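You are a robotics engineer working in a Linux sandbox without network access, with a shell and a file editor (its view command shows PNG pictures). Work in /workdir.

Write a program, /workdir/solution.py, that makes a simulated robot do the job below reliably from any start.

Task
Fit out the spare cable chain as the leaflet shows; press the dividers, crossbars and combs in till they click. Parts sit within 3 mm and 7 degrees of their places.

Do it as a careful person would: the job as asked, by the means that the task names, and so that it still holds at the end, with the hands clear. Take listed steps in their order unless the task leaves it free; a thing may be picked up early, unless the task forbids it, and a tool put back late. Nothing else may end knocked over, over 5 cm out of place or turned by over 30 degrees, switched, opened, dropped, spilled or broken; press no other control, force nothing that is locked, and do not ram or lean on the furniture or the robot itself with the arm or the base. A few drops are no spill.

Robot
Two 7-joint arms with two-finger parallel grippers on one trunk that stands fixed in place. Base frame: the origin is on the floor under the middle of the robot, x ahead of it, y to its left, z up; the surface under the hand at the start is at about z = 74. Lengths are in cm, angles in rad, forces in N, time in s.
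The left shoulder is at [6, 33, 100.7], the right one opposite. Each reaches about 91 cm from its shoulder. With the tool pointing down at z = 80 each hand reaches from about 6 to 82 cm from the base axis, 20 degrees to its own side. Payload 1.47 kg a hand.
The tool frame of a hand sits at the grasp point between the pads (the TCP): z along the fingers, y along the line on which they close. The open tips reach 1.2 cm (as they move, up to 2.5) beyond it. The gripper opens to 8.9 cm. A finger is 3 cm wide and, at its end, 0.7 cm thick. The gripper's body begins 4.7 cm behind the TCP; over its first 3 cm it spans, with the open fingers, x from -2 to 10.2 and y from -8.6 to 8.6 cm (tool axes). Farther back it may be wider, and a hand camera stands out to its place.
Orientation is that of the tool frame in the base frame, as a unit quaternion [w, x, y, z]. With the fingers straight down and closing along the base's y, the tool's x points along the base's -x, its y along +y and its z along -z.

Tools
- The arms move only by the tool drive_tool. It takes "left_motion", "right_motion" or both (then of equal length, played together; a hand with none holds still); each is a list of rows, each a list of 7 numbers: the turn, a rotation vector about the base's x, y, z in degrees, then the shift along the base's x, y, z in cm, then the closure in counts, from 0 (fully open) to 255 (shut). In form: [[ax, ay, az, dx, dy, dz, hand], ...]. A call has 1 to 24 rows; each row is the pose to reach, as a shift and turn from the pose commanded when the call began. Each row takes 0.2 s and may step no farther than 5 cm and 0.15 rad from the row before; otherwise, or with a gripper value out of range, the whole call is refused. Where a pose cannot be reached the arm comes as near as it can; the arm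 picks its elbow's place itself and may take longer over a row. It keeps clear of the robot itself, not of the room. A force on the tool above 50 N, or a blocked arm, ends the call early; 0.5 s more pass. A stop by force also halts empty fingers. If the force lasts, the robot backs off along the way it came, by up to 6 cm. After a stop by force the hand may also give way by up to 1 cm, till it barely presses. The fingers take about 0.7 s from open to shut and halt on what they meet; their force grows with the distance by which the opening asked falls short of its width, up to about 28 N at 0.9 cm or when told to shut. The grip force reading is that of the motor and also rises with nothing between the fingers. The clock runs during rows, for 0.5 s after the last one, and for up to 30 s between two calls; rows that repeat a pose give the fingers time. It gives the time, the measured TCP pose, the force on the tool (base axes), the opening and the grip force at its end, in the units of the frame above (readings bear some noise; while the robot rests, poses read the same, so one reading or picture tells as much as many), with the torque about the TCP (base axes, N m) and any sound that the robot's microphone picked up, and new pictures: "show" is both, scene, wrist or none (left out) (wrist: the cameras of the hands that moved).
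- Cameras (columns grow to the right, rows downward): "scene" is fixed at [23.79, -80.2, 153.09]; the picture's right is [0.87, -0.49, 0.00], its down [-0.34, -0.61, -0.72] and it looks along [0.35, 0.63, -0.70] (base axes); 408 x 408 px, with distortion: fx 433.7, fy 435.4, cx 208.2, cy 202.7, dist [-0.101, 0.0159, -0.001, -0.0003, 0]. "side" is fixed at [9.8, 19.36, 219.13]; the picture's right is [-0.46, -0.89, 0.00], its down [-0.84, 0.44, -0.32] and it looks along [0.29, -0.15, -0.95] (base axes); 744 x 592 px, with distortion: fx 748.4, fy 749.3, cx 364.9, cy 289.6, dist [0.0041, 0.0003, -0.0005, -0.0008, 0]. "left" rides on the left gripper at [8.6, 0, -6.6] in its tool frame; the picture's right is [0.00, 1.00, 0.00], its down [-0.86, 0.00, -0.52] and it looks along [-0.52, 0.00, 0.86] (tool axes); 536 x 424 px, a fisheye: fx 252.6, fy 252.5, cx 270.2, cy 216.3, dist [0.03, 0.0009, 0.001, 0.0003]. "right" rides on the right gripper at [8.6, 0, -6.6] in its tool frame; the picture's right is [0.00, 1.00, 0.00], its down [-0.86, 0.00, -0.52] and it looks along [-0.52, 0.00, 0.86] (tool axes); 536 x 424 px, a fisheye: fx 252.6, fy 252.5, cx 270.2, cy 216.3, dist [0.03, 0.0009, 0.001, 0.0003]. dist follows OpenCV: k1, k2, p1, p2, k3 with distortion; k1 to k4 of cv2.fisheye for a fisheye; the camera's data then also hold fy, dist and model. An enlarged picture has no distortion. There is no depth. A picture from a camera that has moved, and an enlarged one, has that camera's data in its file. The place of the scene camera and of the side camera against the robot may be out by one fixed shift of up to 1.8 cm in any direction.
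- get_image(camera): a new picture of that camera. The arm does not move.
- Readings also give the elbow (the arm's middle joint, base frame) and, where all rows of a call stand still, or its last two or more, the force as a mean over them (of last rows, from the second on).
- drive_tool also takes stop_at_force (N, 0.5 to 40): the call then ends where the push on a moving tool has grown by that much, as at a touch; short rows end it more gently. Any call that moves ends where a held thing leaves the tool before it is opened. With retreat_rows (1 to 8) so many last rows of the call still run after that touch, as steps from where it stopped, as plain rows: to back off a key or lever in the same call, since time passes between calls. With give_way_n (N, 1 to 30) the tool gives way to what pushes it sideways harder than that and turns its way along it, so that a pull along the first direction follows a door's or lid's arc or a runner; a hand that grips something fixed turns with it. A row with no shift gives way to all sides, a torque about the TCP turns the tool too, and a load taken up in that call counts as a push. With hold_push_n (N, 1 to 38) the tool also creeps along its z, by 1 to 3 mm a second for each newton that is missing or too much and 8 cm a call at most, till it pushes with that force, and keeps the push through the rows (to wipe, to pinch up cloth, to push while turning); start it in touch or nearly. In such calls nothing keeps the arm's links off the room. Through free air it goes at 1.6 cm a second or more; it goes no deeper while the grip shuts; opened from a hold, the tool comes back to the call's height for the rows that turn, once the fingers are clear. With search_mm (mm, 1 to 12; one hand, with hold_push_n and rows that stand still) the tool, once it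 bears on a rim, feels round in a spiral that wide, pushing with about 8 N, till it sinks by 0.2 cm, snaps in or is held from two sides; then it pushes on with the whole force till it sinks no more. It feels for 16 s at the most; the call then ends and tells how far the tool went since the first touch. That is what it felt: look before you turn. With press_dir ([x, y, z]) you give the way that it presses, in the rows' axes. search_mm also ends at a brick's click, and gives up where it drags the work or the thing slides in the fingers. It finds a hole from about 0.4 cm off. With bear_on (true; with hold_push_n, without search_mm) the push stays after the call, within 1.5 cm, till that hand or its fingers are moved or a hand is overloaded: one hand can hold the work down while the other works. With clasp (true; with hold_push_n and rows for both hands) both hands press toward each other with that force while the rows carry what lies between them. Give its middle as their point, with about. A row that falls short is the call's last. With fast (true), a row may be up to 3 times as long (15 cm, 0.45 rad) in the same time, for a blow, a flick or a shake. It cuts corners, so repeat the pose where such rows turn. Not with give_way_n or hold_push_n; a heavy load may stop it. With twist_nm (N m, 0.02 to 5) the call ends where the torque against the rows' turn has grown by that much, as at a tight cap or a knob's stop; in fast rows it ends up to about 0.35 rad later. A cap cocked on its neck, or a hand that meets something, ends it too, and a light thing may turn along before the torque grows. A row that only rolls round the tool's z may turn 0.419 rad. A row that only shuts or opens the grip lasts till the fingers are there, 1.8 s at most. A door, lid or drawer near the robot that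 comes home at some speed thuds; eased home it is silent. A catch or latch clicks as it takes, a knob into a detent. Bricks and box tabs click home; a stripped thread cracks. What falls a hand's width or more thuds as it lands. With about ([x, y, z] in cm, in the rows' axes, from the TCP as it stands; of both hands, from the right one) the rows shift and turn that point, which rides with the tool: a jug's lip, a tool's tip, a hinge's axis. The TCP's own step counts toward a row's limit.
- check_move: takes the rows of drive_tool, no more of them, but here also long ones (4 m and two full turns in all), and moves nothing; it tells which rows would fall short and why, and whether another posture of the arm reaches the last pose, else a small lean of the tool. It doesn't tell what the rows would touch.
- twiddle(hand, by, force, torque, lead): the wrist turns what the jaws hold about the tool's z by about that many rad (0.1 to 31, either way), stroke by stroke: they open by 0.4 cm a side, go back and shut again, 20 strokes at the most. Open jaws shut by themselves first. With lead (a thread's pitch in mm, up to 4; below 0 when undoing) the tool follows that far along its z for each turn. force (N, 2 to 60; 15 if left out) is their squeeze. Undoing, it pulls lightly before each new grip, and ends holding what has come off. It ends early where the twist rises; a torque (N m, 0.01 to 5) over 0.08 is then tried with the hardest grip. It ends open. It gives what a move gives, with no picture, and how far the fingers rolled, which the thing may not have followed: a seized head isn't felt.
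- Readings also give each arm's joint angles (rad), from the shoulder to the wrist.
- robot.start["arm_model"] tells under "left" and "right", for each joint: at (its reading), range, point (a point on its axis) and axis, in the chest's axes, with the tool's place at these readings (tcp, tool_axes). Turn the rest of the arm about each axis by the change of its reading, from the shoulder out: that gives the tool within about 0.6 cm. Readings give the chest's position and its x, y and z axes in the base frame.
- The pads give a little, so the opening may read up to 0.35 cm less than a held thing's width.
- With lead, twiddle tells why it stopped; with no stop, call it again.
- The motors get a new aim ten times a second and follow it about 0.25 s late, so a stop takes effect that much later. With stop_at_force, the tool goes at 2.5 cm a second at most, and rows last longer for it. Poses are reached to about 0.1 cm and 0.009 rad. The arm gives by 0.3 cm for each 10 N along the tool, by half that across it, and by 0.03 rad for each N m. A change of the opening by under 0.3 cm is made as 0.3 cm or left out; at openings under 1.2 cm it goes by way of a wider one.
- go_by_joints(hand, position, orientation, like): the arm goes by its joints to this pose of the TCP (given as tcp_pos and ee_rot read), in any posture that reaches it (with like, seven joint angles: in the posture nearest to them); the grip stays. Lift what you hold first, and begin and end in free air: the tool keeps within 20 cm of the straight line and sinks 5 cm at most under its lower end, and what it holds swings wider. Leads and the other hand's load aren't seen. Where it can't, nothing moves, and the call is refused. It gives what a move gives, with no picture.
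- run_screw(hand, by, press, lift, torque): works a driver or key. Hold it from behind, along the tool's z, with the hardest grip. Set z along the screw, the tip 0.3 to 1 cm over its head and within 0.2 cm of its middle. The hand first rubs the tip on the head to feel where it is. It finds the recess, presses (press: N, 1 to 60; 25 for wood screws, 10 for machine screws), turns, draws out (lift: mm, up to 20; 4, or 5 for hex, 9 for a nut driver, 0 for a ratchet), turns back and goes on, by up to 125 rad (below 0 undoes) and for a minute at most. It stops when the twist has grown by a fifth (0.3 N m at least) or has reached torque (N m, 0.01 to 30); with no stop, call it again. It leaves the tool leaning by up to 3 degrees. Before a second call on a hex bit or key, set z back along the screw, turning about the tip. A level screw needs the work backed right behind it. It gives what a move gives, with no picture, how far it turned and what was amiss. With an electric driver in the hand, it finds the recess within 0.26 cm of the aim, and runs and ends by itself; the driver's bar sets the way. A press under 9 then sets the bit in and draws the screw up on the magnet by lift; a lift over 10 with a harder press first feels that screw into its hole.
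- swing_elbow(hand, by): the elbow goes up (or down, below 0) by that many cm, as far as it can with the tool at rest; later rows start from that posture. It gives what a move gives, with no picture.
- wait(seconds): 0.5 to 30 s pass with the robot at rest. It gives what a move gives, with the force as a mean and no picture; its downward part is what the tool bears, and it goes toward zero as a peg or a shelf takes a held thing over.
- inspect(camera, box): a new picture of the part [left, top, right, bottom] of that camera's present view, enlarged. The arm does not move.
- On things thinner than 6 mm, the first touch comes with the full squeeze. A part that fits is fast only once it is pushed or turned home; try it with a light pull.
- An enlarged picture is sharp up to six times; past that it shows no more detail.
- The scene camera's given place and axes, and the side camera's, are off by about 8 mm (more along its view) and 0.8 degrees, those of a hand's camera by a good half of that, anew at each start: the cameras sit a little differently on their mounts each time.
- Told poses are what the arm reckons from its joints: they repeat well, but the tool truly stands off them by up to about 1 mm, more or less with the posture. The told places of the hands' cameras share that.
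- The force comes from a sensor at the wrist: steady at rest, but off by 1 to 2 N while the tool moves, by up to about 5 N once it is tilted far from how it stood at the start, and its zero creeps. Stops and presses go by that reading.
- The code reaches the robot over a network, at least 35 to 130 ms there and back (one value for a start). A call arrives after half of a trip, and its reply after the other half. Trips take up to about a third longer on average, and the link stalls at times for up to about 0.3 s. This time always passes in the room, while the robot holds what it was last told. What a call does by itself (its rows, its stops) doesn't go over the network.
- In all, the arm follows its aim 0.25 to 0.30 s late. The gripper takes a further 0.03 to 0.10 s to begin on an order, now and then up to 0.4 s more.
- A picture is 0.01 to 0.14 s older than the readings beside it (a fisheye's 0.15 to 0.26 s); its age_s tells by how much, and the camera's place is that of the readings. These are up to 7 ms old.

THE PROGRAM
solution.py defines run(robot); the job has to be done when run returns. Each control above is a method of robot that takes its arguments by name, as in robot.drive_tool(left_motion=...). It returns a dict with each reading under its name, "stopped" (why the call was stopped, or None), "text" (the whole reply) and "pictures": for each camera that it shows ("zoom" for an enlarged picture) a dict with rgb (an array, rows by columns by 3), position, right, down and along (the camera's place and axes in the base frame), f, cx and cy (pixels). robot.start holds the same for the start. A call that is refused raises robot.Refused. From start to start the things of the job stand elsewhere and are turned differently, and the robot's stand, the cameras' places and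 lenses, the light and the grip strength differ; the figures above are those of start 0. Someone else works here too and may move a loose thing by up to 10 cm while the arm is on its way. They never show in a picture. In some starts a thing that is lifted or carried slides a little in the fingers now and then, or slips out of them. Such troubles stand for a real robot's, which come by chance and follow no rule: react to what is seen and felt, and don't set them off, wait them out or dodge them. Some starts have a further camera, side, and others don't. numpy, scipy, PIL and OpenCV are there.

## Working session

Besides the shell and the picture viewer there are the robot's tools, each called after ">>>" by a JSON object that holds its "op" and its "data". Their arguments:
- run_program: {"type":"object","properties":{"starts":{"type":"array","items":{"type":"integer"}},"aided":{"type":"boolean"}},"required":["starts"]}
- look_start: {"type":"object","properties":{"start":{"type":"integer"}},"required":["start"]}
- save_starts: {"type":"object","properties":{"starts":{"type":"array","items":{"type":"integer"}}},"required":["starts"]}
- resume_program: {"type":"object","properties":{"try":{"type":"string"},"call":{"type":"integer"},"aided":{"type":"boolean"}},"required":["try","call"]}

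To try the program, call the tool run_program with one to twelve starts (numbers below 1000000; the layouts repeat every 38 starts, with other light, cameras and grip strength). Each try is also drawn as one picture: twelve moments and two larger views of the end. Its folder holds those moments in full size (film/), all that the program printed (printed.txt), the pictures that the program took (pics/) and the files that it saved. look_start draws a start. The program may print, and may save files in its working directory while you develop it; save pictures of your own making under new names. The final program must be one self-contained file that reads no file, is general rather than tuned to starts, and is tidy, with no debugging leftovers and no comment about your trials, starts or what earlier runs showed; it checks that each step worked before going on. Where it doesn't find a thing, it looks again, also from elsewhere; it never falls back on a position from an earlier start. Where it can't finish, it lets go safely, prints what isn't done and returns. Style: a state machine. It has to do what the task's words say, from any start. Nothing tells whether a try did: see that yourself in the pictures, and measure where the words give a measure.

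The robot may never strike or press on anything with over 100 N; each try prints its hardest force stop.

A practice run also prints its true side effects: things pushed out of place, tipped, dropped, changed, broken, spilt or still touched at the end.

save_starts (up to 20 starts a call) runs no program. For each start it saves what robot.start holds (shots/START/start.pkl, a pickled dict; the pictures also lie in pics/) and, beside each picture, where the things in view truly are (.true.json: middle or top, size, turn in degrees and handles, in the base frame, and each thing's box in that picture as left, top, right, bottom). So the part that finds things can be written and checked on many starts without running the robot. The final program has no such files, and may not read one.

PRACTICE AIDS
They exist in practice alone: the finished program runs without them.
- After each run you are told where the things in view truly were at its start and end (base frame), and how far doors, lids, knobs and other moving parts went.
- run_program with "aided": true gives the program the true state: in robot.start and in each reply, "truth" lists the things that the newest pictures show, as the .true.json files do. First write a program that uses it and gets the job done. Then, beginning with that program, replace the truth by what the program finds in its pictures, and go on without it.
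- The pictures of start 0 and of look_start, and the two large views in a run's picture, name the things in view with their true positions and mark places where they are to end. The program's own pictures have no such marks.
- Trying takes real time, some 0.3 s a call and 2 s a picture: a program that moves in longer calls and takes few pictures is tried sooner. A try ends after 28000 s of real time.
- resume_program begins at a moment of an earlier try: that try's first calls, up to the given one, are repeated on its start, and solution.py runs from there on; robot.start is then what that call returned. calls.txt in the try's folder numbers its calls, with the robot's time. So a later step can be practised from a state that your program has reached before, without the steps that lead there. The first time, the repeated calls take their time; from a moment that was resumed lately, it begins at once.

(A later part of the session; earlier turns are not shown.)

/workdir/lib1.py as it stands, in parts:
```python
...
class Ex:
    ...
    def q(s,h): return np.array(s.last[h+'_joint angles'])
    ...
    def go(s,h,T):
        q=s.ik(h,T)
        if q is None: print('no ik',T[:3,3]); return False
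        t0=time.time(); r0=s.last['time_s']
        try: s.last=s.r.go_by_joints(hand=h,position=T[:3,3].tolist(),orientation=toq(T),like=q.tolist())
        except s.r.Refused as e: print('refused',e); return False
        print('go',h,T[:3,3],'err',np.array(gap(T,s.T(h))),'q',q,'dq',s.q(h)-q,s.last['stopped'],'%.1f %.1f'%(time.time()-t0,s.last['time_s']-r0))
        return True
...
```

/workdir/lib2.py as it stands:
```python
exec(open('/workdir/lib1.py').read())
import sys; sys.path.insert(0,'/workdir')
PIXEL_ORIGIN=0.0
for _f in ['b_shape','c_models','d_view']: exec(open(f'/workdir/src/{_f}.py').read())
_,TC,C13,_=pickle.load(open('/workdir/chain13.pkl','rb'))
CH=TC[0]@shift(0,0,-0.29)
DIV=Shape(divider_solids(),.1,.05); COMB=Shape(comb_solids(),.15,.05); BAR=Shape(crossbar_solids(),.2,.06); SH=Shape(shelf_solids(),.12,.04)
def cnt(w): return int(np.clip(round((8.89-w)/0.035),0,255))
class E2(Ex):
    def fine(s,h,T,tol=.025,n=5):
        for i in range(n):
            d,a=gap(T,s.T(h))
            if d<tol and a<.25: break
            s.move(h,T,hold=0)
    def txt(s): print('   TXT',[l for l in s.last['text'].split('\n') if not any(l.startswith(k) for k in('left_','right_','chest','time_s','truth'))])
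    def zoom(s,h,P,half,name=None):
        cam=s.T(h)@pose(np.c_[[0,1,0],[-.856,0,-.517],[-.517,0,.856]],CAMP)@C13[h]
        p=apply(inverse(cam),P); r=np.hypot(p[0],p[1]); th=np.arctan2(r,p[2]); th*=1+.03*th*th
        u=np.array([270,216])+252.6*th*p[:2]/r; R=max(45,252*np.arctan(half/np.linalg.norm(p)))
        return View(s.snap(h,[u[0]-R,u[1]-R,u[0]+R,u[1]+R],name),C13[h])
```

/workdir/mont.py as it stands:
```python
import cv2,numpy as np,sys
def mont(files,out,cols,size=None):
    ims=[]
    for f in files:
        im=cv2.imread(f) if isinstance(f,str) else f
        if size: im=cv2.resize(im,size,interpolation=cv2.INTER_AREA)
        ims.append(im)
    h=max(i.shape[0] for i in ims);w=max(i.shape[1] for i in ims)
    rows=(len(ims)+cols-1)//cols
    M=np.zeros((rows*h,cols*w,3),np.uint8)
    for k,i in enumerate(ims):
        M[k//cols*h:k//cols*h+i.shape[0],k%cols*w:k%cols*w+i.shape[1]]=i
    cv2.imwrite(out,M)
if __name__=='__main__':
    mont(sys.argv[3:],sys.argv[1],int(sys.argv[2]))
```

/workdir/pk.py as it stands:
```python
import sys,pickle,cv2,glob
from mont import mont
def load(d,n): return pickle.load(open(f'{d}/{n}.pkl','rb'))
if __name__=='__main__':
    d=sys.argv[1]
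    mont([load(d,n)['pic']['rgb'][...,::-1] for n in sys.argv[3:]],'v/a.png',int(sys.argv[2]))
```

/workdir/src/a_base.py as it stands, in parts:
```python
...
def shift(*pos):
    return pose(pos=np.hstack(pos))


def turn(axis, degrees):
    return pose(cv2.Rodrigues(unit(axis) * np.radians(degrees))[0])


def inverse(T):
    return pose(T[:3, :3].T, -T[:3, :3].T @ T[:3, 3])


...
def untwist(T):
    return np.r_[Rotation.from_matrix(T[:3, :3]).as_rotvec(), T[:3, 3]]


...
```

```bash
cd /workdir && head -50 runs/008_start13/printed.txt | cut -c1-260; python3 pk.py runs/008_start13 3 barheld barover barin div0 divheld
```

```text
go left [45.8 31.1 85.1] err [0.04 0.12] q [ 0.02 -0.05  0.03  2.47  0.    0.73  1.6 ] dq [ 0.12  0.   -0.12  0.   -0.01 -0.    0.01] None 1.4 5.6
jaws left 151 w 3.67 gf 0.0 F [0.5, -0.4, 0.1] None
mv left [45.8 31.1 77.1] at [45.79 31.09 77.17] ang 0.18 q [ 0.14  0.16 -0.09  2.51  0.03  0.47  1.58] F [0.2, -1.2, 0.2] w 3.67 gf 0.3 None 0.3 1.0
mv left [45.8 31.1 77.1] at [45.81 31.04 77.13] ang 0.18 q [ 0.14  0.16 -0.09  2.51  0.03  0.47  1.58] F [0.2, -0.4, 0.3] w 3.67 gf 0.0 None 0.3 0.8
mv left [45.8 31.1 77.1] at [45.84 31.14 77.01] ang 0.51 q [ 0.14  0.16 -0.09  2.51  0.04  0.47  1.57] F [-0.2, -0.2, 0.1] w 3.67 gf 0.1 None 0.2 0.8
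mv left [45.8 31.1 77.1] at [45.78 31.08 77.09] ang 0.21 q [ 0.14  0.16 -0.09  2.51  0.03  0.47  1.58] F [-0.3, -0.5, -0.2] w 3.67 gf 0.0 None 0.2 0.8
mv left [45.8 31.1 77.1] at [45.71 31.11 77.11] ang 0.21 q [ 0.14  0.16 -0.09  2.52  0.03  0.47  1.58] F [0.0, -0.4, 0.0] w 3.67 gf 0.0 None 0.2 0.8
mv left [45.8 31.1 77.1] at [45.85 31.16 77.09] ang 0.51 q [ 0.14  0.16 -0.09  2.51  0.04  0.48  1.57] F [-0.1, -0.4, -0.2] w 3.67 gf 0.0 None 0.4 0.8
jaws left 255 w 2.2 gf 27.9 F [0.1, -0.3, -0.3] None
   TXT ["left joints allow a turn about the tool's z of: [5.411, -1.571]"]
mv left [45.8 31.1 87.1] at [45.75 31.06 87.04] ang 0.18 q [ 0.14 -0.1  -0.09  2.45 -0.02  0.79  1.61] F [0.1, 0.2, -0.2] w 2.2 gf 27.4 None 0.6 1.2
inhand [-0.1   0.08  0.04  1.1   0.43 -0.59] 0.6345459604497421
go left [56.52 12.45 87.43] err [0.03 0.31] q [ 0.33  0.34  0.06  1.88 -0.02  0.91  0.41] dq [-0.01  0.    0.01 -0.   -0.01  0.    0.01] None 1.0 2.3
mv left [56.52 12.45 83.23] at [56.55 12.47 83.29] ang 0.18 q [ 0.32  0.4   0.07  1.92 -0.03  0.8   0.41] F [0.5, -0.5, 0.3] w 2.2 gf 28.5 None 0.6 1.0
mv left [56.52 12.45 83.23] at [56.52 12.48 83.12] ang 0.05 q [ 0.32  0.41  0.07  1.92 -0.03  0.8   0.41] F [-0.1, -0.3, -0.5] w 2.2 gf 28.2 None 0.3 0.8
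mv left [56.52 12.45 83.23] at [56.45 12.38 83.35] ang 0.18 q [ 0.32  0.4   0.07  1.92 -0.03  0.81  0.41] F [0.1, -0.7, -0.3] w 2.2 gf 28.0 None 0.3 0.8
mv left [56.52 12.45 83.23] at [56.52 12.49 83.21] ang 0.05 q [ 0.32  0.4   0.07  1.92 -0.03  0.8   0.41] F [0.0, -0.5, -0.4] w 2.2 gf 27.4 None 0.3 0.8
mv left [56.52 12.45 83.23] at [56.59 12.45 83.19] ang 0.05 q [ 0.32  0.41  0.07  1.92 -0.03  0.8   0.41] F [0.2, -0.5, -0.3] w 2.2 gf 27.9 None 0.4 0.8
mv left [56.52 12.45 83.23] at [56.52 12.51 83.29] ang 0.18 q [ 0.32  0.4   0.07  1.92 -0.03  0.8   0.41] F [0.0, -0.4, -0.2] w 2.2 gf 27.4 None 0.4 0.8
mv left [56.52 12.45 80.83] at [56.49 12.45 81.87] ang 0.43 q [ 0.32  0.43  0.07  1.92 -0.04  0.78  0.41] F [0.0, 0.3, -0.6] w 2.2 gf 28.0 stopped in row 12 (left hand): the force on the tool changed by as much as was asked; the commanded pose now lies on the 
   TXT ["left joints allow a turn about the tool's z of: [4.014, -3.316]", "stopped in row 12 (left hand): the force on the tool changed by as much as was asked; the commanded pose now lies on the row's line, as far along as the tool got"]
  part at [0.01 0.04 0.44]
mv left [56.52 12.45 80.83] at [56.53 12.44 81.61] ang 0.47 q [ 0.32  0.44  0.07  1.92 -0.04  0.78  0.42] F [0.2, 0.0, 0.9] w 2.2 gf 28.0 stopped in row 4 (left hand): the force on the tool changed by as much as was asked; the commanded pose now lies on the ro
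   TXT ["left joints allow a turn about the tool's z of: [4.014, -3.316]", "stopped in row 4 (left hand): the force on the tool changed by as much as was asked; the commanded pose now lies on the row's line, as far along as the tool got"]
  part at [-0.    0.    0.18]
mv left [56.52 12.45 80.83] at [56.52 12.45 81.61] ang 0.12 q [ 0.32  0.43  0.07  1.93 -0.04  0.77  0.42] F [0.5, 0.2, 0.6] w 2.2 gf 28.1 stopped in row 5 (left hand): the force on the tool changed by as much as was asked; the commanded pose now lies on the ro
   TXT ["left joints allow a turn about the tool's z of: [4.014, -3.316]", "stopped in row 5 (left hand): the force on the tool changed by as much as was asked; the commanded pose now lies on the row's line, as far along as the tool got"]
  part at [0.   0.   0.18]
mv left [56.52 12.45 80.83] at [56.52 12.45 81.61] ang 0.07 q [ 0.32  0.43  0.07  1.93 -0.04  0.77  0.42] F [-0.1, -0.1, 1.2] w 2.2 gf 27.9 stopped in row 6 (left hand): the force on the tool changed by as much as was asked; the commanded pose now lies on the 
   TXT ["left joints allow a turn about the tool's z of: [4.014, -3.316]", "stopped in row 6 (left hand): the force on the tool changed by as much as was asked; the commanded pose now lies on the row's line, as far along as the tool got"]
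  part at [ 0.   -0.    0.18]
mv left [56.52 12.45 80.83] at [56.51 12.46 81.56] ang 0.42 q [ 0.32  0.43  0.07  1.94 -0.04  0.76  0.42] F [-7.2, 3.0, 14.6] w 2.2 gf 27.5 None 0.9 1.8
   TXT ["left joints allow a turn about the tool's z of: [4.014, -3.316]"]
  part at [ 0.   -0.01  0.14]
jaws left 157 w 3.39 gf 0.0 F [0.0, -0.3, 0.1] None
   TXT ["left joints allow a turn about the tool's z of: [4.014, -3.316]"]
mv left [56.5  12.46 86.59] at [56.42 12.4  85.73] ang 0.00 q [ 0.32  0.36  0.07  1.91 -0.03  0.85  0.42] F [0.1, -0.3, 0.2] w 3.39 gf 0.0 None 0.4 1.0
jaws left 255 w 0.0 gf 22.3 F [-0.1, -0.3, 0.3] None
mv left [56.52 12.45 82.93] at [56.59 12.41 83.03] ang 0.24 q [ 0.32  0.41  0.07  1.92 -0.04  0.81  0.42] F [-0.1, 0.0, 0.4] w 0.0 gf 22.7 None 0.3 0.7
mv left [56.52 12.45 81.03] at [56.56 12.44 82.32] ang 0.24 q [ 0.32  0.42  0.07  1.92 -0.04  0.79  0.42] F [0.2, -0.2, 0.9] w 0.0 gf 22.1 stopped in row 11 (left hand): the force on the tool changed by as much as was asked; the commanded pose now lies on the 
   TXT ["left joints allow a turn about the tool's z of: [4.014, -3.316]", "stopped in row 11 (left hand): the force on the tool changed by as much as was asked; the commanded pose now lies on the row's line, as far along as the tool got"]
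mv left [56.52 12.45 81.03] at [56.56 12.43 82.32] ang 0.18 q [ 0.32  0.42  0.07  1.93 -0.04  0.78  0.42] F [0.1, 0.0, 1.2] w 0.0 gf 21.7 stopped in row 11 (left hand): the force on the tool changed by as much as was asked; the commanded pose now lies on the r
   TXT ["left joints allow a turn about the tool's z of: [4.014, -3.316]", "stopped in row 11 (left hand): the force on the tool changed by as much as was asked; the commanded pose now lies on the row's line, as far along as the tool got"]
mv left [56.52 12.45 81.03] at [56.58 12.44 82.19] ang 0.22 q [ 0.32  0.43  0.07  1.92 -0.03  0.79  0.41] F [-9.8, 3.7, 22.3] w 0.0 gf 22.1 None 1.2 3.2
   TXT ["left joints allow a turn about the tool's z of: [4.014, -3.316]", 'heard: snap']
mv left [56.58 12.44 92.19] at [56.57 12.48 91.04] ang 0.49 q [ 0.31  0.29  0.08  1.84 -0.02  0.99  0.41] F [0.3, -0.4, 0.5] w 0.0 gf 22.4 None 0.7 1.3
go left [44.95  2.55 84.65] err [0.05 0.36] q [ 0.51  0.24  0.15  2.11 -0.05  0.79 -0.35] dq [-0.02  0.    0.02 -0.   -0.01  0.01  0.01] None 0.6 1.7
jaws left 140 w 3.99 gf 0.0 F [0.2, -0.1, -0.3] None
lying [-0.06  0.14  0.05 -0.32 -0.94 -0.22] 0.8578230488581158
mv left [44.95  2.55 76.65] at [44.99  2.5  76.62] ang 0.00 q [ 0.51  0.41  0.15  2.14 -0.11  0.59 -0.3 ] F [0.1, -0.3, -0.1] w 3.99 gf 0.0 None 0.3 1.3
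```

View /workdir/v/a.png

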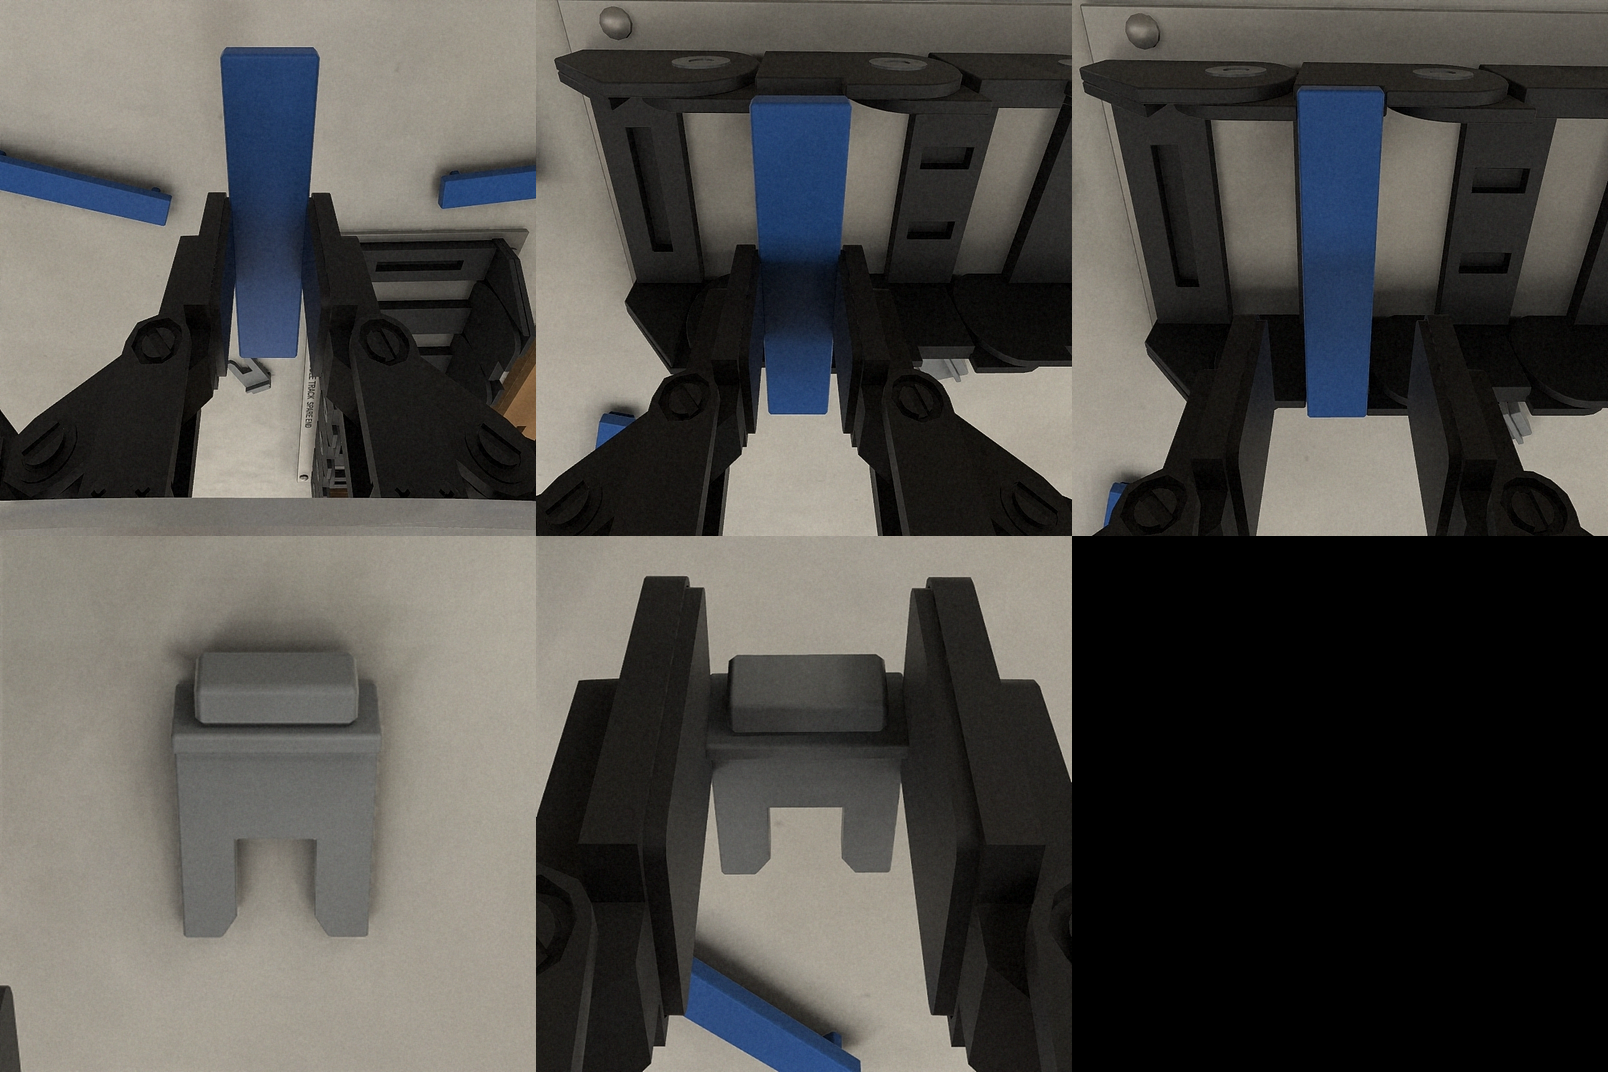

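```bash
cd /workdir && cat > solution.py <<'EOF'
exec(open('/workdir/lib2.py').read())
def run(robot):
    t00=time.time(); print('t0',t00)
    x=E2(robot); h='right'
    T=shift(56,-6,88)@turn(Z,180)@DOWN
    x.go(h,T); cmd=T.copy()
    def step(d,n=1,**kw):
        nonlocal cmd
        rows=[[0,0,0,*(np.array(d)*min(1,(k+1)/n)).tolist(),0] for k in range(n)]
        x.last=robot.drive_tool(right_motion=rows,show='none',**kw); cmd=shift(d)@cmd
        e=x.T(h)@inverse(cmd)
        print(np.array(d),'cmd',(cmd[:3,3]-T[:3,3])*10,'pos',(x.T(h)[:3,3]-T[:3,3])*10,'err',(x.T(h)[:3,3]-cmd[:3,3])*10,'rot',np.degrees(untwist(e)[:3]),np.round(x.q(h)*1000).astype(int))
    for i in range(3): step([0,0,0])
    for a in (X,Y,Z):
        for i in range(6): step(a*.02)
        for i in range(6): step(-a*.02)
    for i in range(3):
        step(Z*1.0,2); step(-Z*1.0,2)
    for i in range(5): step(-Z*.2,2)
    for i in range(3): step(-Z*.2,2,stop_at_force=5)
    print('t1',time.time())
EOF
```

```text
(no output)
```

>>> {"op": "run_program", "data": {"starts": [13,26,6], "aided": true}}

```text
start 13: the program ran to its end; ended at 50 s after 54 calls; force stops 0; side effects: none; picture: runs/009_start13/film.png
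truly, at the start (base frame, cm): chain shelf middle [69.3, -28.0, 76.1], turned -95.0 degrees; chain shelf middle [68.7, -34.6, 76.1], turned -95.0 degrees; chain divider middle [44.0, 4.2, 74.4], turned -150.0 degrees; chain divider middle [30.6, -17.1, 74.4], turned -103.0 degrees; chain divider middle [77.3, -5.5, 74.4], turned -3.0 degrees; chain divider middle [59.9, -48.2, 74.4], turned 62.0 degrees; chain crossbar middle [34.1, 25.8, 74.7], turned 72.0 degrees; chain crossbar middle [45.8, 31.1, 74.7], turned 179.0 degrees; chain crossbar middle [58.1, 41.7, 74.7], turned 57.0 degrees; chain crossbar middle [77.7, 25.0, 74.7], turned 96.0 degrees; chain crossbar middle [62.4, 25.7, 74.7], turned -83.0 degrees; tie comb middle [72.9, 15.6, 74.6], turned -87.0 degrees; tie comb middle [70.6, -16.9, 74.6], turned 67.0 degrees; divider holder middle [62.2, -30.7, 74.9], turned -95.0 degrees; comb holder middle [71.0, 0.0, 74.8], turned -90.0 degrees
truly, at the end (base frame, cm): chain shelf middle [69.3, -28.0, 76.1], turned -95.0 degrees; chain shelf middle [68.7, -34.6, 76.1], turned -95.0 degrees; chain divider middle [44.0, 4.2, 74.4], turned -150.0 degrees; chain divider middle [30.6, -17.1, 74.4], turned -103.0 degrees; chain divider middle [77.3, -5.5, 74.4], turned -3.0 degrees; chain divider middle [59.9, -48.2, 74.4], turned 62.0 degrees; chain crossbar middle [34.1, 25.8, 74.7], turned 72.0 degrees; chain crossbar middle [45.8, 31.1, 74.7], turned 179.0 degrees; chain crossbar middle [58.1, 41.7, 74.7], turned 57.0 degrees; chain crossbar middle [77.7, 25.0, 74.7], turned 96.0 degrees; chain crossbar middle [62.4, 25.7, 74.7], turned -83.0 degrees; tie comb middle [72.9, 15.6, 74.6], turned -87.0 degrees; tie comb middle [70.6, -16.9, 74.6], turned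 67.0 degrees; comb holder middle [71.0, 0.0, 74.8], turned -90.0 degrees; divider holder middle [62.2, -30.7, 74.9], turned -95.0 degrees; cable chain leaflet middle [91.1, -0.8, 87.3], turned -88.0 degrees
17]
[-0.   -0.   -0.02] cmd [0.  0.  0.6] pos [ 0.2 -0.3  0.8] err [ 0.2 -0.3  0.2] rot [-0.11 -0.    0.11] [ 438  412   66 1752  -33  981  517]
[-0.   -0.   -0.02] cmd [0.  0.  0.4] pos [ 0.2 -0.2  0.8] err [ 0.2 -0.2  0.4] rot [-0.11 -0.    0.11] [ 438  412   66 1752  -33  981  517]
[-0.   -0.   -0.02] cmd [0.  0.  0.2] pos [ 0.1 -0.1 -0.5] err [ 0.1 -0.1 -0.7] rot [-0.11 -0.    0.11] [ 438  412   66 1754  -35  977  517]
[-0.   -0.   -0.02] cmd [0. 0. 0.] pos [ 0.2 -0.1 -0.2] err [ 0.2 -0.1 -0.2] rot [-0.11 -0.    0.11] [ 438  414   66 1752  -35  979  517]
[0. 0. 1.] cmd [ 0.  0. 10.] pos [ 0.1 -0.2 10. ] err [ 0.1 -0.2  0. ] rot [-0.11 -0.    0.11] [ 436  400   68 1742  -33 1002  515]
[-0. -0. -1.] cmd [0. 0. 0.] pos [-0.1  0.  -0.6] err [-0.1  0.  -0.6] rot [-0.11  0.11  0.11] [ 438  414   66 1754  -35  977  517]
[0. 0. 1.] cmd [ 0.  0. 10.] pos [ 0.3  0.6 10.4] err [0.3 0.6 0.4] rot [-0.11 -0.    0.11] [ 438  401   68 1740  -33 1002  517]
[-0. -0. -1.] cmd [0. 0. 0.] pos [ 0.  -0.3  0.5] err [ 0.  -0.3  0.5] rot [-0.11  0.11  0.11] [ 436  412   68 1752  -35  979  517]
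[0. 0. 1.] cmd [ 0.  0. 10.] pos [-0.1 -0.5 10.7] err [-0.1 -0.5  0.7] rot [-0.11 -0.    0.11] [ 436  398   68 1742  -33 1002  515]
[-0. -0. -1.] cmd [0. 0. 0.] pos [ 0.1 -0.1 -0.4] err [ 0.1 -0.1 -0.4] rot [-0.11  0.11  0.11] [ 436  414   68 1752  -35  979  517]
[-0.  -0.  -0.2] cmd [ 0.  0. -2.] pos [ 0.1  0.1 -2.1] err [ 0.1  0.1 -0.1] rot [-0.11 -0.    0.11] [ 436  415   68 1754  -35  974  517]
[-0.  -0.  -0.2] cmd [ 0.  0. -4.] pos [ 0.2  0.1 -4.3] err [ 0.2  0.1 -0.3] rot [-0.11 -0.    0.11] [ 436  419   68 1756  -35  969  517]
[-0.  -0.  -0.2] cmd [ 0.  0. -6.] pos [ 0.4  0.2 -5.9] err [0.4 0.2 0.1] rot [-0.11 -0.    0.11] [ 436  422   68 1758  -35  965  517]
[-0.  -0.  -0.2] cmd [ 0.  0. -8.] pos [ 0.2 -0.7 -8.3] err [ 0.2 -0.7 -0.3] rot [-0.11  0.11  0.11] [ 436  422   66 1763  -35  960  517]
[-0.  -0.  -0.2] cmd [  0.   0. -10.] pos [ -0.5   0.1 -10.2] err [-0.5  0.1 -0.2] rot [-0.11 -0.    0.11] [ 438  424   68 1766  -37  953  518]
[-0.  -0.  -0.2] cmd [  0.   0. -12.] pos [ -0.4   0.1 -12. ] err [-0.4  0.1  0. ] rot [-0.11 -0.    0.11] [ 438  428   68 1768  -37  949  518]
[-0.  -0.  -0.2] cmd [  0.   0. -14.] pos [ -0.2   0.1 -14.3] err [-0.2  0.1 -0.3] rot [-0.11  0.11  0.11] [ 438  431   68 1770  -37  944  518]
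[-0.  -0.  -0.2] cmd [  0.   0. -16.] pos [ -0.1   0.3 -16.7] err [-0.1  0.3 -0.7] rot [-0.11  0.11  0.11] [ 438  435   66 1770  -37  939  518]
t1 1798304645.973337

start 26: the program ran to its end; ended at 52 s after 54 calls; force stops 0; side effects: none; picture: runs/009_start26/film.png
truly, at the start (base frame, cm): chain shelf middle [74.6, -23.0, 76.1], turned -92.0 degrees; chain shelf middle [74.4, -29.6, 76.1], turned -92.0 degrees; chain divider middle [48.7, -5.0, 74.4], turned 81.0 degrees; chain divider middle [40.0, -14.1, 74.4], turned 80.0 degrees; chain divider middle [79.6, -14.8, 74.4], turned 55.0 degrees; chain divider middle [39.8, 1.5, 74.4], turned -21.0 degrees; chain crossbar middle [45.4, 46.0, 74.7], turned -103.0 degrees; chain crossbar middle [45.4, 18.8, 74.7], turned 51.0 degrees; chain crossbar middle [65.8, 37.0, 74.7], turned 16.0 degrees; chain crossbar middle [63.2, 53.3, 74.7], turned -86.0 degrees; chain crossbar middle [79.1, 48.7, 74.7], turned 173.0 degrees; tie comb middle [72.9, 42.0, 74.6], turned -177.0 degrees; tie comb middle [79.2, 30.1, 74.6], turned 151.0 degrees; divider holder middle [67.7, -26.1, 74.9], turned -92.0 degrees
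truly, at the end (base frame, cm): chain shelf middle [74.6, -23.0, 76.1], turned -92.0 degrees; chain shelf middle [74.4, -29.6, 76.1], turned -92.0 degrees; chain divider middle [48.7, -5.0, 74.4], turned 81.0 degrees; chain divider middle [40.0, -14.1, 74.4], turned 80.0 degrees; chain divider middle [79.6, -14.8, 74.4], turned 55.0 degrees; chain divider middle [39.8, 1.5, 74.4], turned -21.0 degrees; chain crossbar middle [45.4, 46.0, 74.7], turned -103.0 degrees; chain crossbar middle [45.4, 18.8, 74.7], turned 51.0 degrees; chain crossbar middle [65.8, 37.0, 74.7], turned 16.0 degrees; chain crossbar middle [63.2, 53.3, 74.7], turned -86.0 degrees; chain crossbar middle [79.1, 48.7, 74.7], turned 173.0 degrees; tie comb middle [72.9, 42.0, 74.6], turned -177.0 degrees; tie comb middle [79.2, 30.1, 74.6], turned 151.0 degrees; divider holder middle [67.7, -26.1, 74.9], turned -92.0 degrees; comb holder middle [76.0, 10.0, 74.8], turned -90.0 degrees; cable chain leaflet middle [95.3, 5.9, 87.3], turned -90.0 degrees
[-0.   -0.   -0.02] cmd [0.  0.  0.6] pos [-0.1 -0.1  0.7] err [-0.1 -0.1  0.1] rot [ 0.11 -0.23  0.11] [ 469  407   30 1759  -14  972  504]
[-0.   -0.   -0.02] cmd [0.  0.  0.4] pos [-0.1 -0.1  0.7] err [-0.1 -0.1  0.3] rot [ 0.11 -0.23  0.11] [ 469  407   30 1759  -14  972  504]
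[-0.   -0.   -0.02] cmd [0.  0.  0.2] pos [ 0.   0.1 -0.1] err [ 0.   0.1 -0.3] rot [ 0.11 -0.23  0.11] [ 469  408   30 1759  -14  969  504]
[-0.   -0.   -0.02] cmd [0. 0. 0.] pos [ 0.   0.  -0.1] err [ 0.   0.  -0.1] rot [ 0.11 -0.23  0.11] [ 469  408   30 1759  -14  970  504]
[0. 0. 1.] cmd [ 0.  0. 10.] pos [-0.1  0.   9.8] err [-0.1  0.  -0.2] rot [ 0.11 -0.23  0.11] [ 469  396   30 1749  -14  993  503]
[-0. -0. -1.] cmd [0. 0. 0.] pos [-0.1 -0.2 -0.2] err [-0.1 -0.2 -0.2] rot [ 0.11 -0.23  0.11] [ 469  408   30 1759  -16  970  504]
[0. 0. 1.] cmd [ 0.  0. 10.] pos [-0.4 -0.2  9.9] err [-0.4 -0.2 -0.1] rot [ 0.11 -0.23  0.11] [ 468  394   31 1751  -14  993  504]
[-0. -0. -1.] cmd [0. 0. 0.] pos [-0.1 -0.1 -0.2] err [-0.1 -0.1 -0.2] rot [ 0.11 -0.23  0.11] [ 468  408   31 1759  -16  970  504]
[0. 0. 1.] cmd [ 0.  0. 10.] pos [-0.3  0.  10.1] err [-0.3  0.   0.1] rot [ 0.11 -0.23  0.11] [ 468  394   31 1749  -14  993  504]
[-0. -0. -1.] cmd [0. 0. 0.] pos [ 0.2  0.2 -0.2] err [ 0.2  0.2 -0.2] rot [ 0.11 -0.23  0.11] [ 468  410   31 1759  -16  970  504]
[-0.  -0.  -0.2] cmd [ 0.  0. -2.] pos [ 0.2  0.3 -2.2] err [ 0.2  0.3 -0.2] rot [ 0.11 -0.23  0.11] [ 468  412   31 1761  -16  965  504]
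[-0.  -0.  -0.2] cmd [ 0.  0. -4.] pos [ 0.1  0.2 -4. ] err [0.1 0.2 0. ] rot [ 0.11 -0.23  0.11] [ 468  415   31 1763  -16  962  504]
[-0.  -0.  -0.2] cmd [ 0.  0. -6.] pos [ 0.2  0.3 -6.3] err [ 0.2  0.3 -0.3] rot [ 0.11 -0.23  0.11] [ 468  417   31 1765  -16  956  504]
[-0.  -0.  -0.2] cmd [ 0.  0. -8.] pos [-0.5 -0.1 -8. ] err [-0.5 -0.1  0. ] rot [ 0.11 -0.23  0.11] [ 468  417   31 1772  -16  949  504]
[-0.  -0.  -0.2] cmd [  0.   0. -10.] pos [ -0.5  -0.1 -10.1] err [-0.5 -0.1 -0.1] rot [ 0.11 -0.23  0.11] [ 468  421   31 1772  -16  946  504]
[-0.  -0.  -0.2] cmd [  0.   0. -12.] pos [ -0.1   0.1 -12.2] err [-0.1  0.1 -0.2] rot [ 0.11 -0.23  0.11] [ 468  424   31 1773  -16  941  506]
[-0.  -0.  -0.2] cmd [  0.   0. -14.] pos [ -0.1   0.1 -14.2] err [-0.1  0.1 -0.2] rot [ 0.11 -0.23  0.11] [ 468  428   31 1775  -17  935  506]
[-0.  -0.  -0.2] cmd [  0.   0. -16.] pos [  0.    0.2 -16.4] err [ 0.   0.2 -0.4] rot [ 0.11 -0.23  0.11] [ 468  431   31 1777  -17  932  506]
t1 1798304647.5876744

start 6: the program ran to its end; ended at 48 s after 54 calls; force stops 0; side effects: none; picture: runs/009_start6/film.png
truly, at the start (base frame, cm): chain shelf middle [66.8, -29.2, 76.1], turned -90.0 degrees; chain shelf middle [66.8, -35.8, 76.1], turned -90.0 degrees; chain divider middle [78.1, -32.2, 74.4], turned -32.0 degrees; chain divider middle [35.8, -34.7, 74.4], turned -140.0 degrees; chain divider middle [45.1, -12.9, 74.4], turned -3.0 degrees; chain divider middle [65.5, -19.3, 74.4], turned 3.0 degrees; chain crossbar middle [53.6, 28.4, 74.7], turned 23.0 degrees; chain crossbar middle [40.6, 18.0, 74.7], turned -103.0 degrees; chain crossbar middle [72.2, 21.8, 74.7], turned 17.0 degrees; chain crossbar middle [63.6, 32.7, 74.7], turned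 -162.0 degrees; chain crossbar middle [29.4, 29.2, 74.7], turned 2.0 degrees; tie comb middle [40.2, 1.7, 74.6], turned 1.0 degrees; tie comb middle [52.3, -23.0, 74.6], turned -63.0 degrees; divider holder middle [60.0, -32.5, 74.9], turned -90.0 degrees; comb holder middle [71.0, 0.0, 74.8], turned -90.0 degrees
truly, at the end (base frame, cm): chain shelf middle [66.8, -29.2, 76.1], turned -90.0 degrees; chain shelf middle [66.8, -35.8, 76.1], turned -90.0 degrees; chain divider middle [78.1, -32.2, 74.4], turned -32.0 degrees; chain divider middle [35.8, -34.7, 74.4], turned -140.0 degrees; chain divider middle [45.1, -12.9, 74.4], turned -3.0 degrees; chain divider middle [65.5, -19.3, 74.4], turned 3.0 degrees; chain crossbar middle [53.6, 28.4, 74.7], turned 23.0 degrees; chain crossbar middle [40.6, 18.0, 74.7], turned -103.0 degrees; chain crossbar middle [72.2, 21.8, 74.7], turned 17.0 degrees; chain crossbar middle [63.6, 32.7, 74.7], turned -162.0 degrees; chain crossbar middle [29.4, 29.2, 74.7], turned 2.0 degrees; tie comb middle [40.2, 1.7, 74.6], turned 1.0 degrees; tie comb middle [52.3, -23.0, 74.6], turned -63.0 degrees; comb holder middle [71.0, 0.0, 74.8], turned -90.0 degrees; divider holder middle [60.0, -32.5, 74.9], turned -90.0 degrees; cable chain leaflet middle [90.5, -1.2, 87.3], turned -93.0 degrees
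 511]
[-0.   -0.   -0.02] cmd [0.  0.  0.6] pos [-0.1 -0.1  0.8] err [-0.1 -0.1  0.2] rot [ 0.23 -0.11  0.  ] [ 447  408   56 1758  -24  974  511]
[-0.   -0.   -0.02] cmd [0.  0.  0.4] pos [-0.1 -0.1  0.8] err [-0.1 -0.1  0.4] rot [ 0.23 -0.11  0.  ] [ 447  408   56 1758  -24  974  511]
[-0.   -0.   -0.02] cmd [0.  0.  0.2] pos [-0.1 -0.3  0. ] err [-0.1 -0.3 -0.2] rot [ 0.23 -0.11  0.  ] [ 447  410   56 1759  -24  970  511]
[-0.   -0.   -0.02] cmd [0. 0. 0.] pos [-0.1 -0.3  0.1] err [-0.1 -0.3  0.1] rot [ 0.23 -0.11  0.  ] [ 447  410   56 1759  -24  970  511]
[0. 0. 1.] cmd [ 0.  0. 10.] pos [ 0.3 -0.1 10.2] err [ 0.3 -0.1  0.2] rot [ 0.23 -0.11  0.  ] [ 445  398   56 1745  -23  995  510]
[-0. -0. -1.] cmd [0. 0. 0.] pos [-0.2  0.1  0.3] err [-0.2  0.1  0.3] rot [ 0.23 -0.11  0.  ] [ 447  410   56 1758  -24  972  511]
[0. 0. 1.] cmd [ 0.  0. 10.] pos [ 0.2 -0.2  9.8] err [ 0.2 -0.2 -0.2] rot [ 0.23 -0.11  0.  ] [ 445  396   56 1747  -23  995  511]
[-0. -0. -1.] cmd [0. 0. 0.] pos [0.1 0.4 0. ] err [0.1 0.4 0. ] rot [ 0.23 -0.11  0.  ] [ 447  410   56 1758  -24  972  511]
[0. 0. 1.] cmd [ 0.  0. 10.] pos [-0.6  0.1  9.8] err [-0.6  0.1 -0.2] rot [ 0.23 -0.11  0.  ] [ 445  396   58 1749  -23  995  511]
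[-0. -0. -1.] cmd [0. 0. 0.] pos [ 0.   0.4 -0.3] err [ 0.   0.4 -0.3] rot [ 0.23 -0.11  0.  ] [ 445  410   56 1758  -24  970  511]
[-0.  -0.  -0.2] cmd [ 0.  0. -2.] pos [-0.2  0.3 -2.3] err [-0.2  0.3 -0.3] rot [ 0.23 -0.11  0.  ] [ 445  412   56 1761  -24  967  513]
[-0.  -0.  -0.2] cmd [ 0.  0. -4.] pos [ 0.   0.1 -3.9] err [0.  0.1 0.1] rot [ 0.23 -0.11  0.  ] [ 445  415   56 1763  -24  962  513]
[-0.  -0.  -0.2] cmd [ 0.  0. -6.] pos [-0.3  0.3 -6.2] err [-0.3  0.3 -0.2] rot [ 0.23 -0.11  0.  ] [ 445  417   56 1765  -26  956  513]
[-0.  -0.  -0.2] cmd [ 0.  0. -8.] pos [-0.2  0.4 -8.4] err [-0.2  0.4 -0.4] rot [ 0.23 -0.11  0.  ] [ 447  421   56 1766  -26  953  513]
[-0.  -0.  -0.2] cmd [  0.   0. -10.] pos [  0.6  -0.3 -10.1] err [ 0.6 -0.3 -0.1] rot [ 0.23 -0.11  0.  ] [ 445  424   56 1768  -26  948  511]
[-0.  -0.  -0.2] cmd [  0.   0. -12.] pos [  0.3   0.6 -12.4] err [ 0.3  0.6 -0.4] rot [ 0.23 -0.11  0.  ] [ 447  428   56 1770  -26  942  513]
[-0.  -0.  -0.2] cmd [  0.   0. -14.] pos [ -0.3   0.4 -14.3] err [-0.3  0.4 -0.3] rot [ 0.23 -0.11  0.  ] [ 447  428   56 1775  -26  937  513]
[-0.  -0.  -0.2] cmd [  0.   0. -16.] pos [ -0.1   0.3 -16.5] err [-0.1  0.3 -0.5] rot [ 0.23 -0.11  0.  ] [ 447  433   56 1775  -26  934  513]
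t1 1798304646.0803368
```

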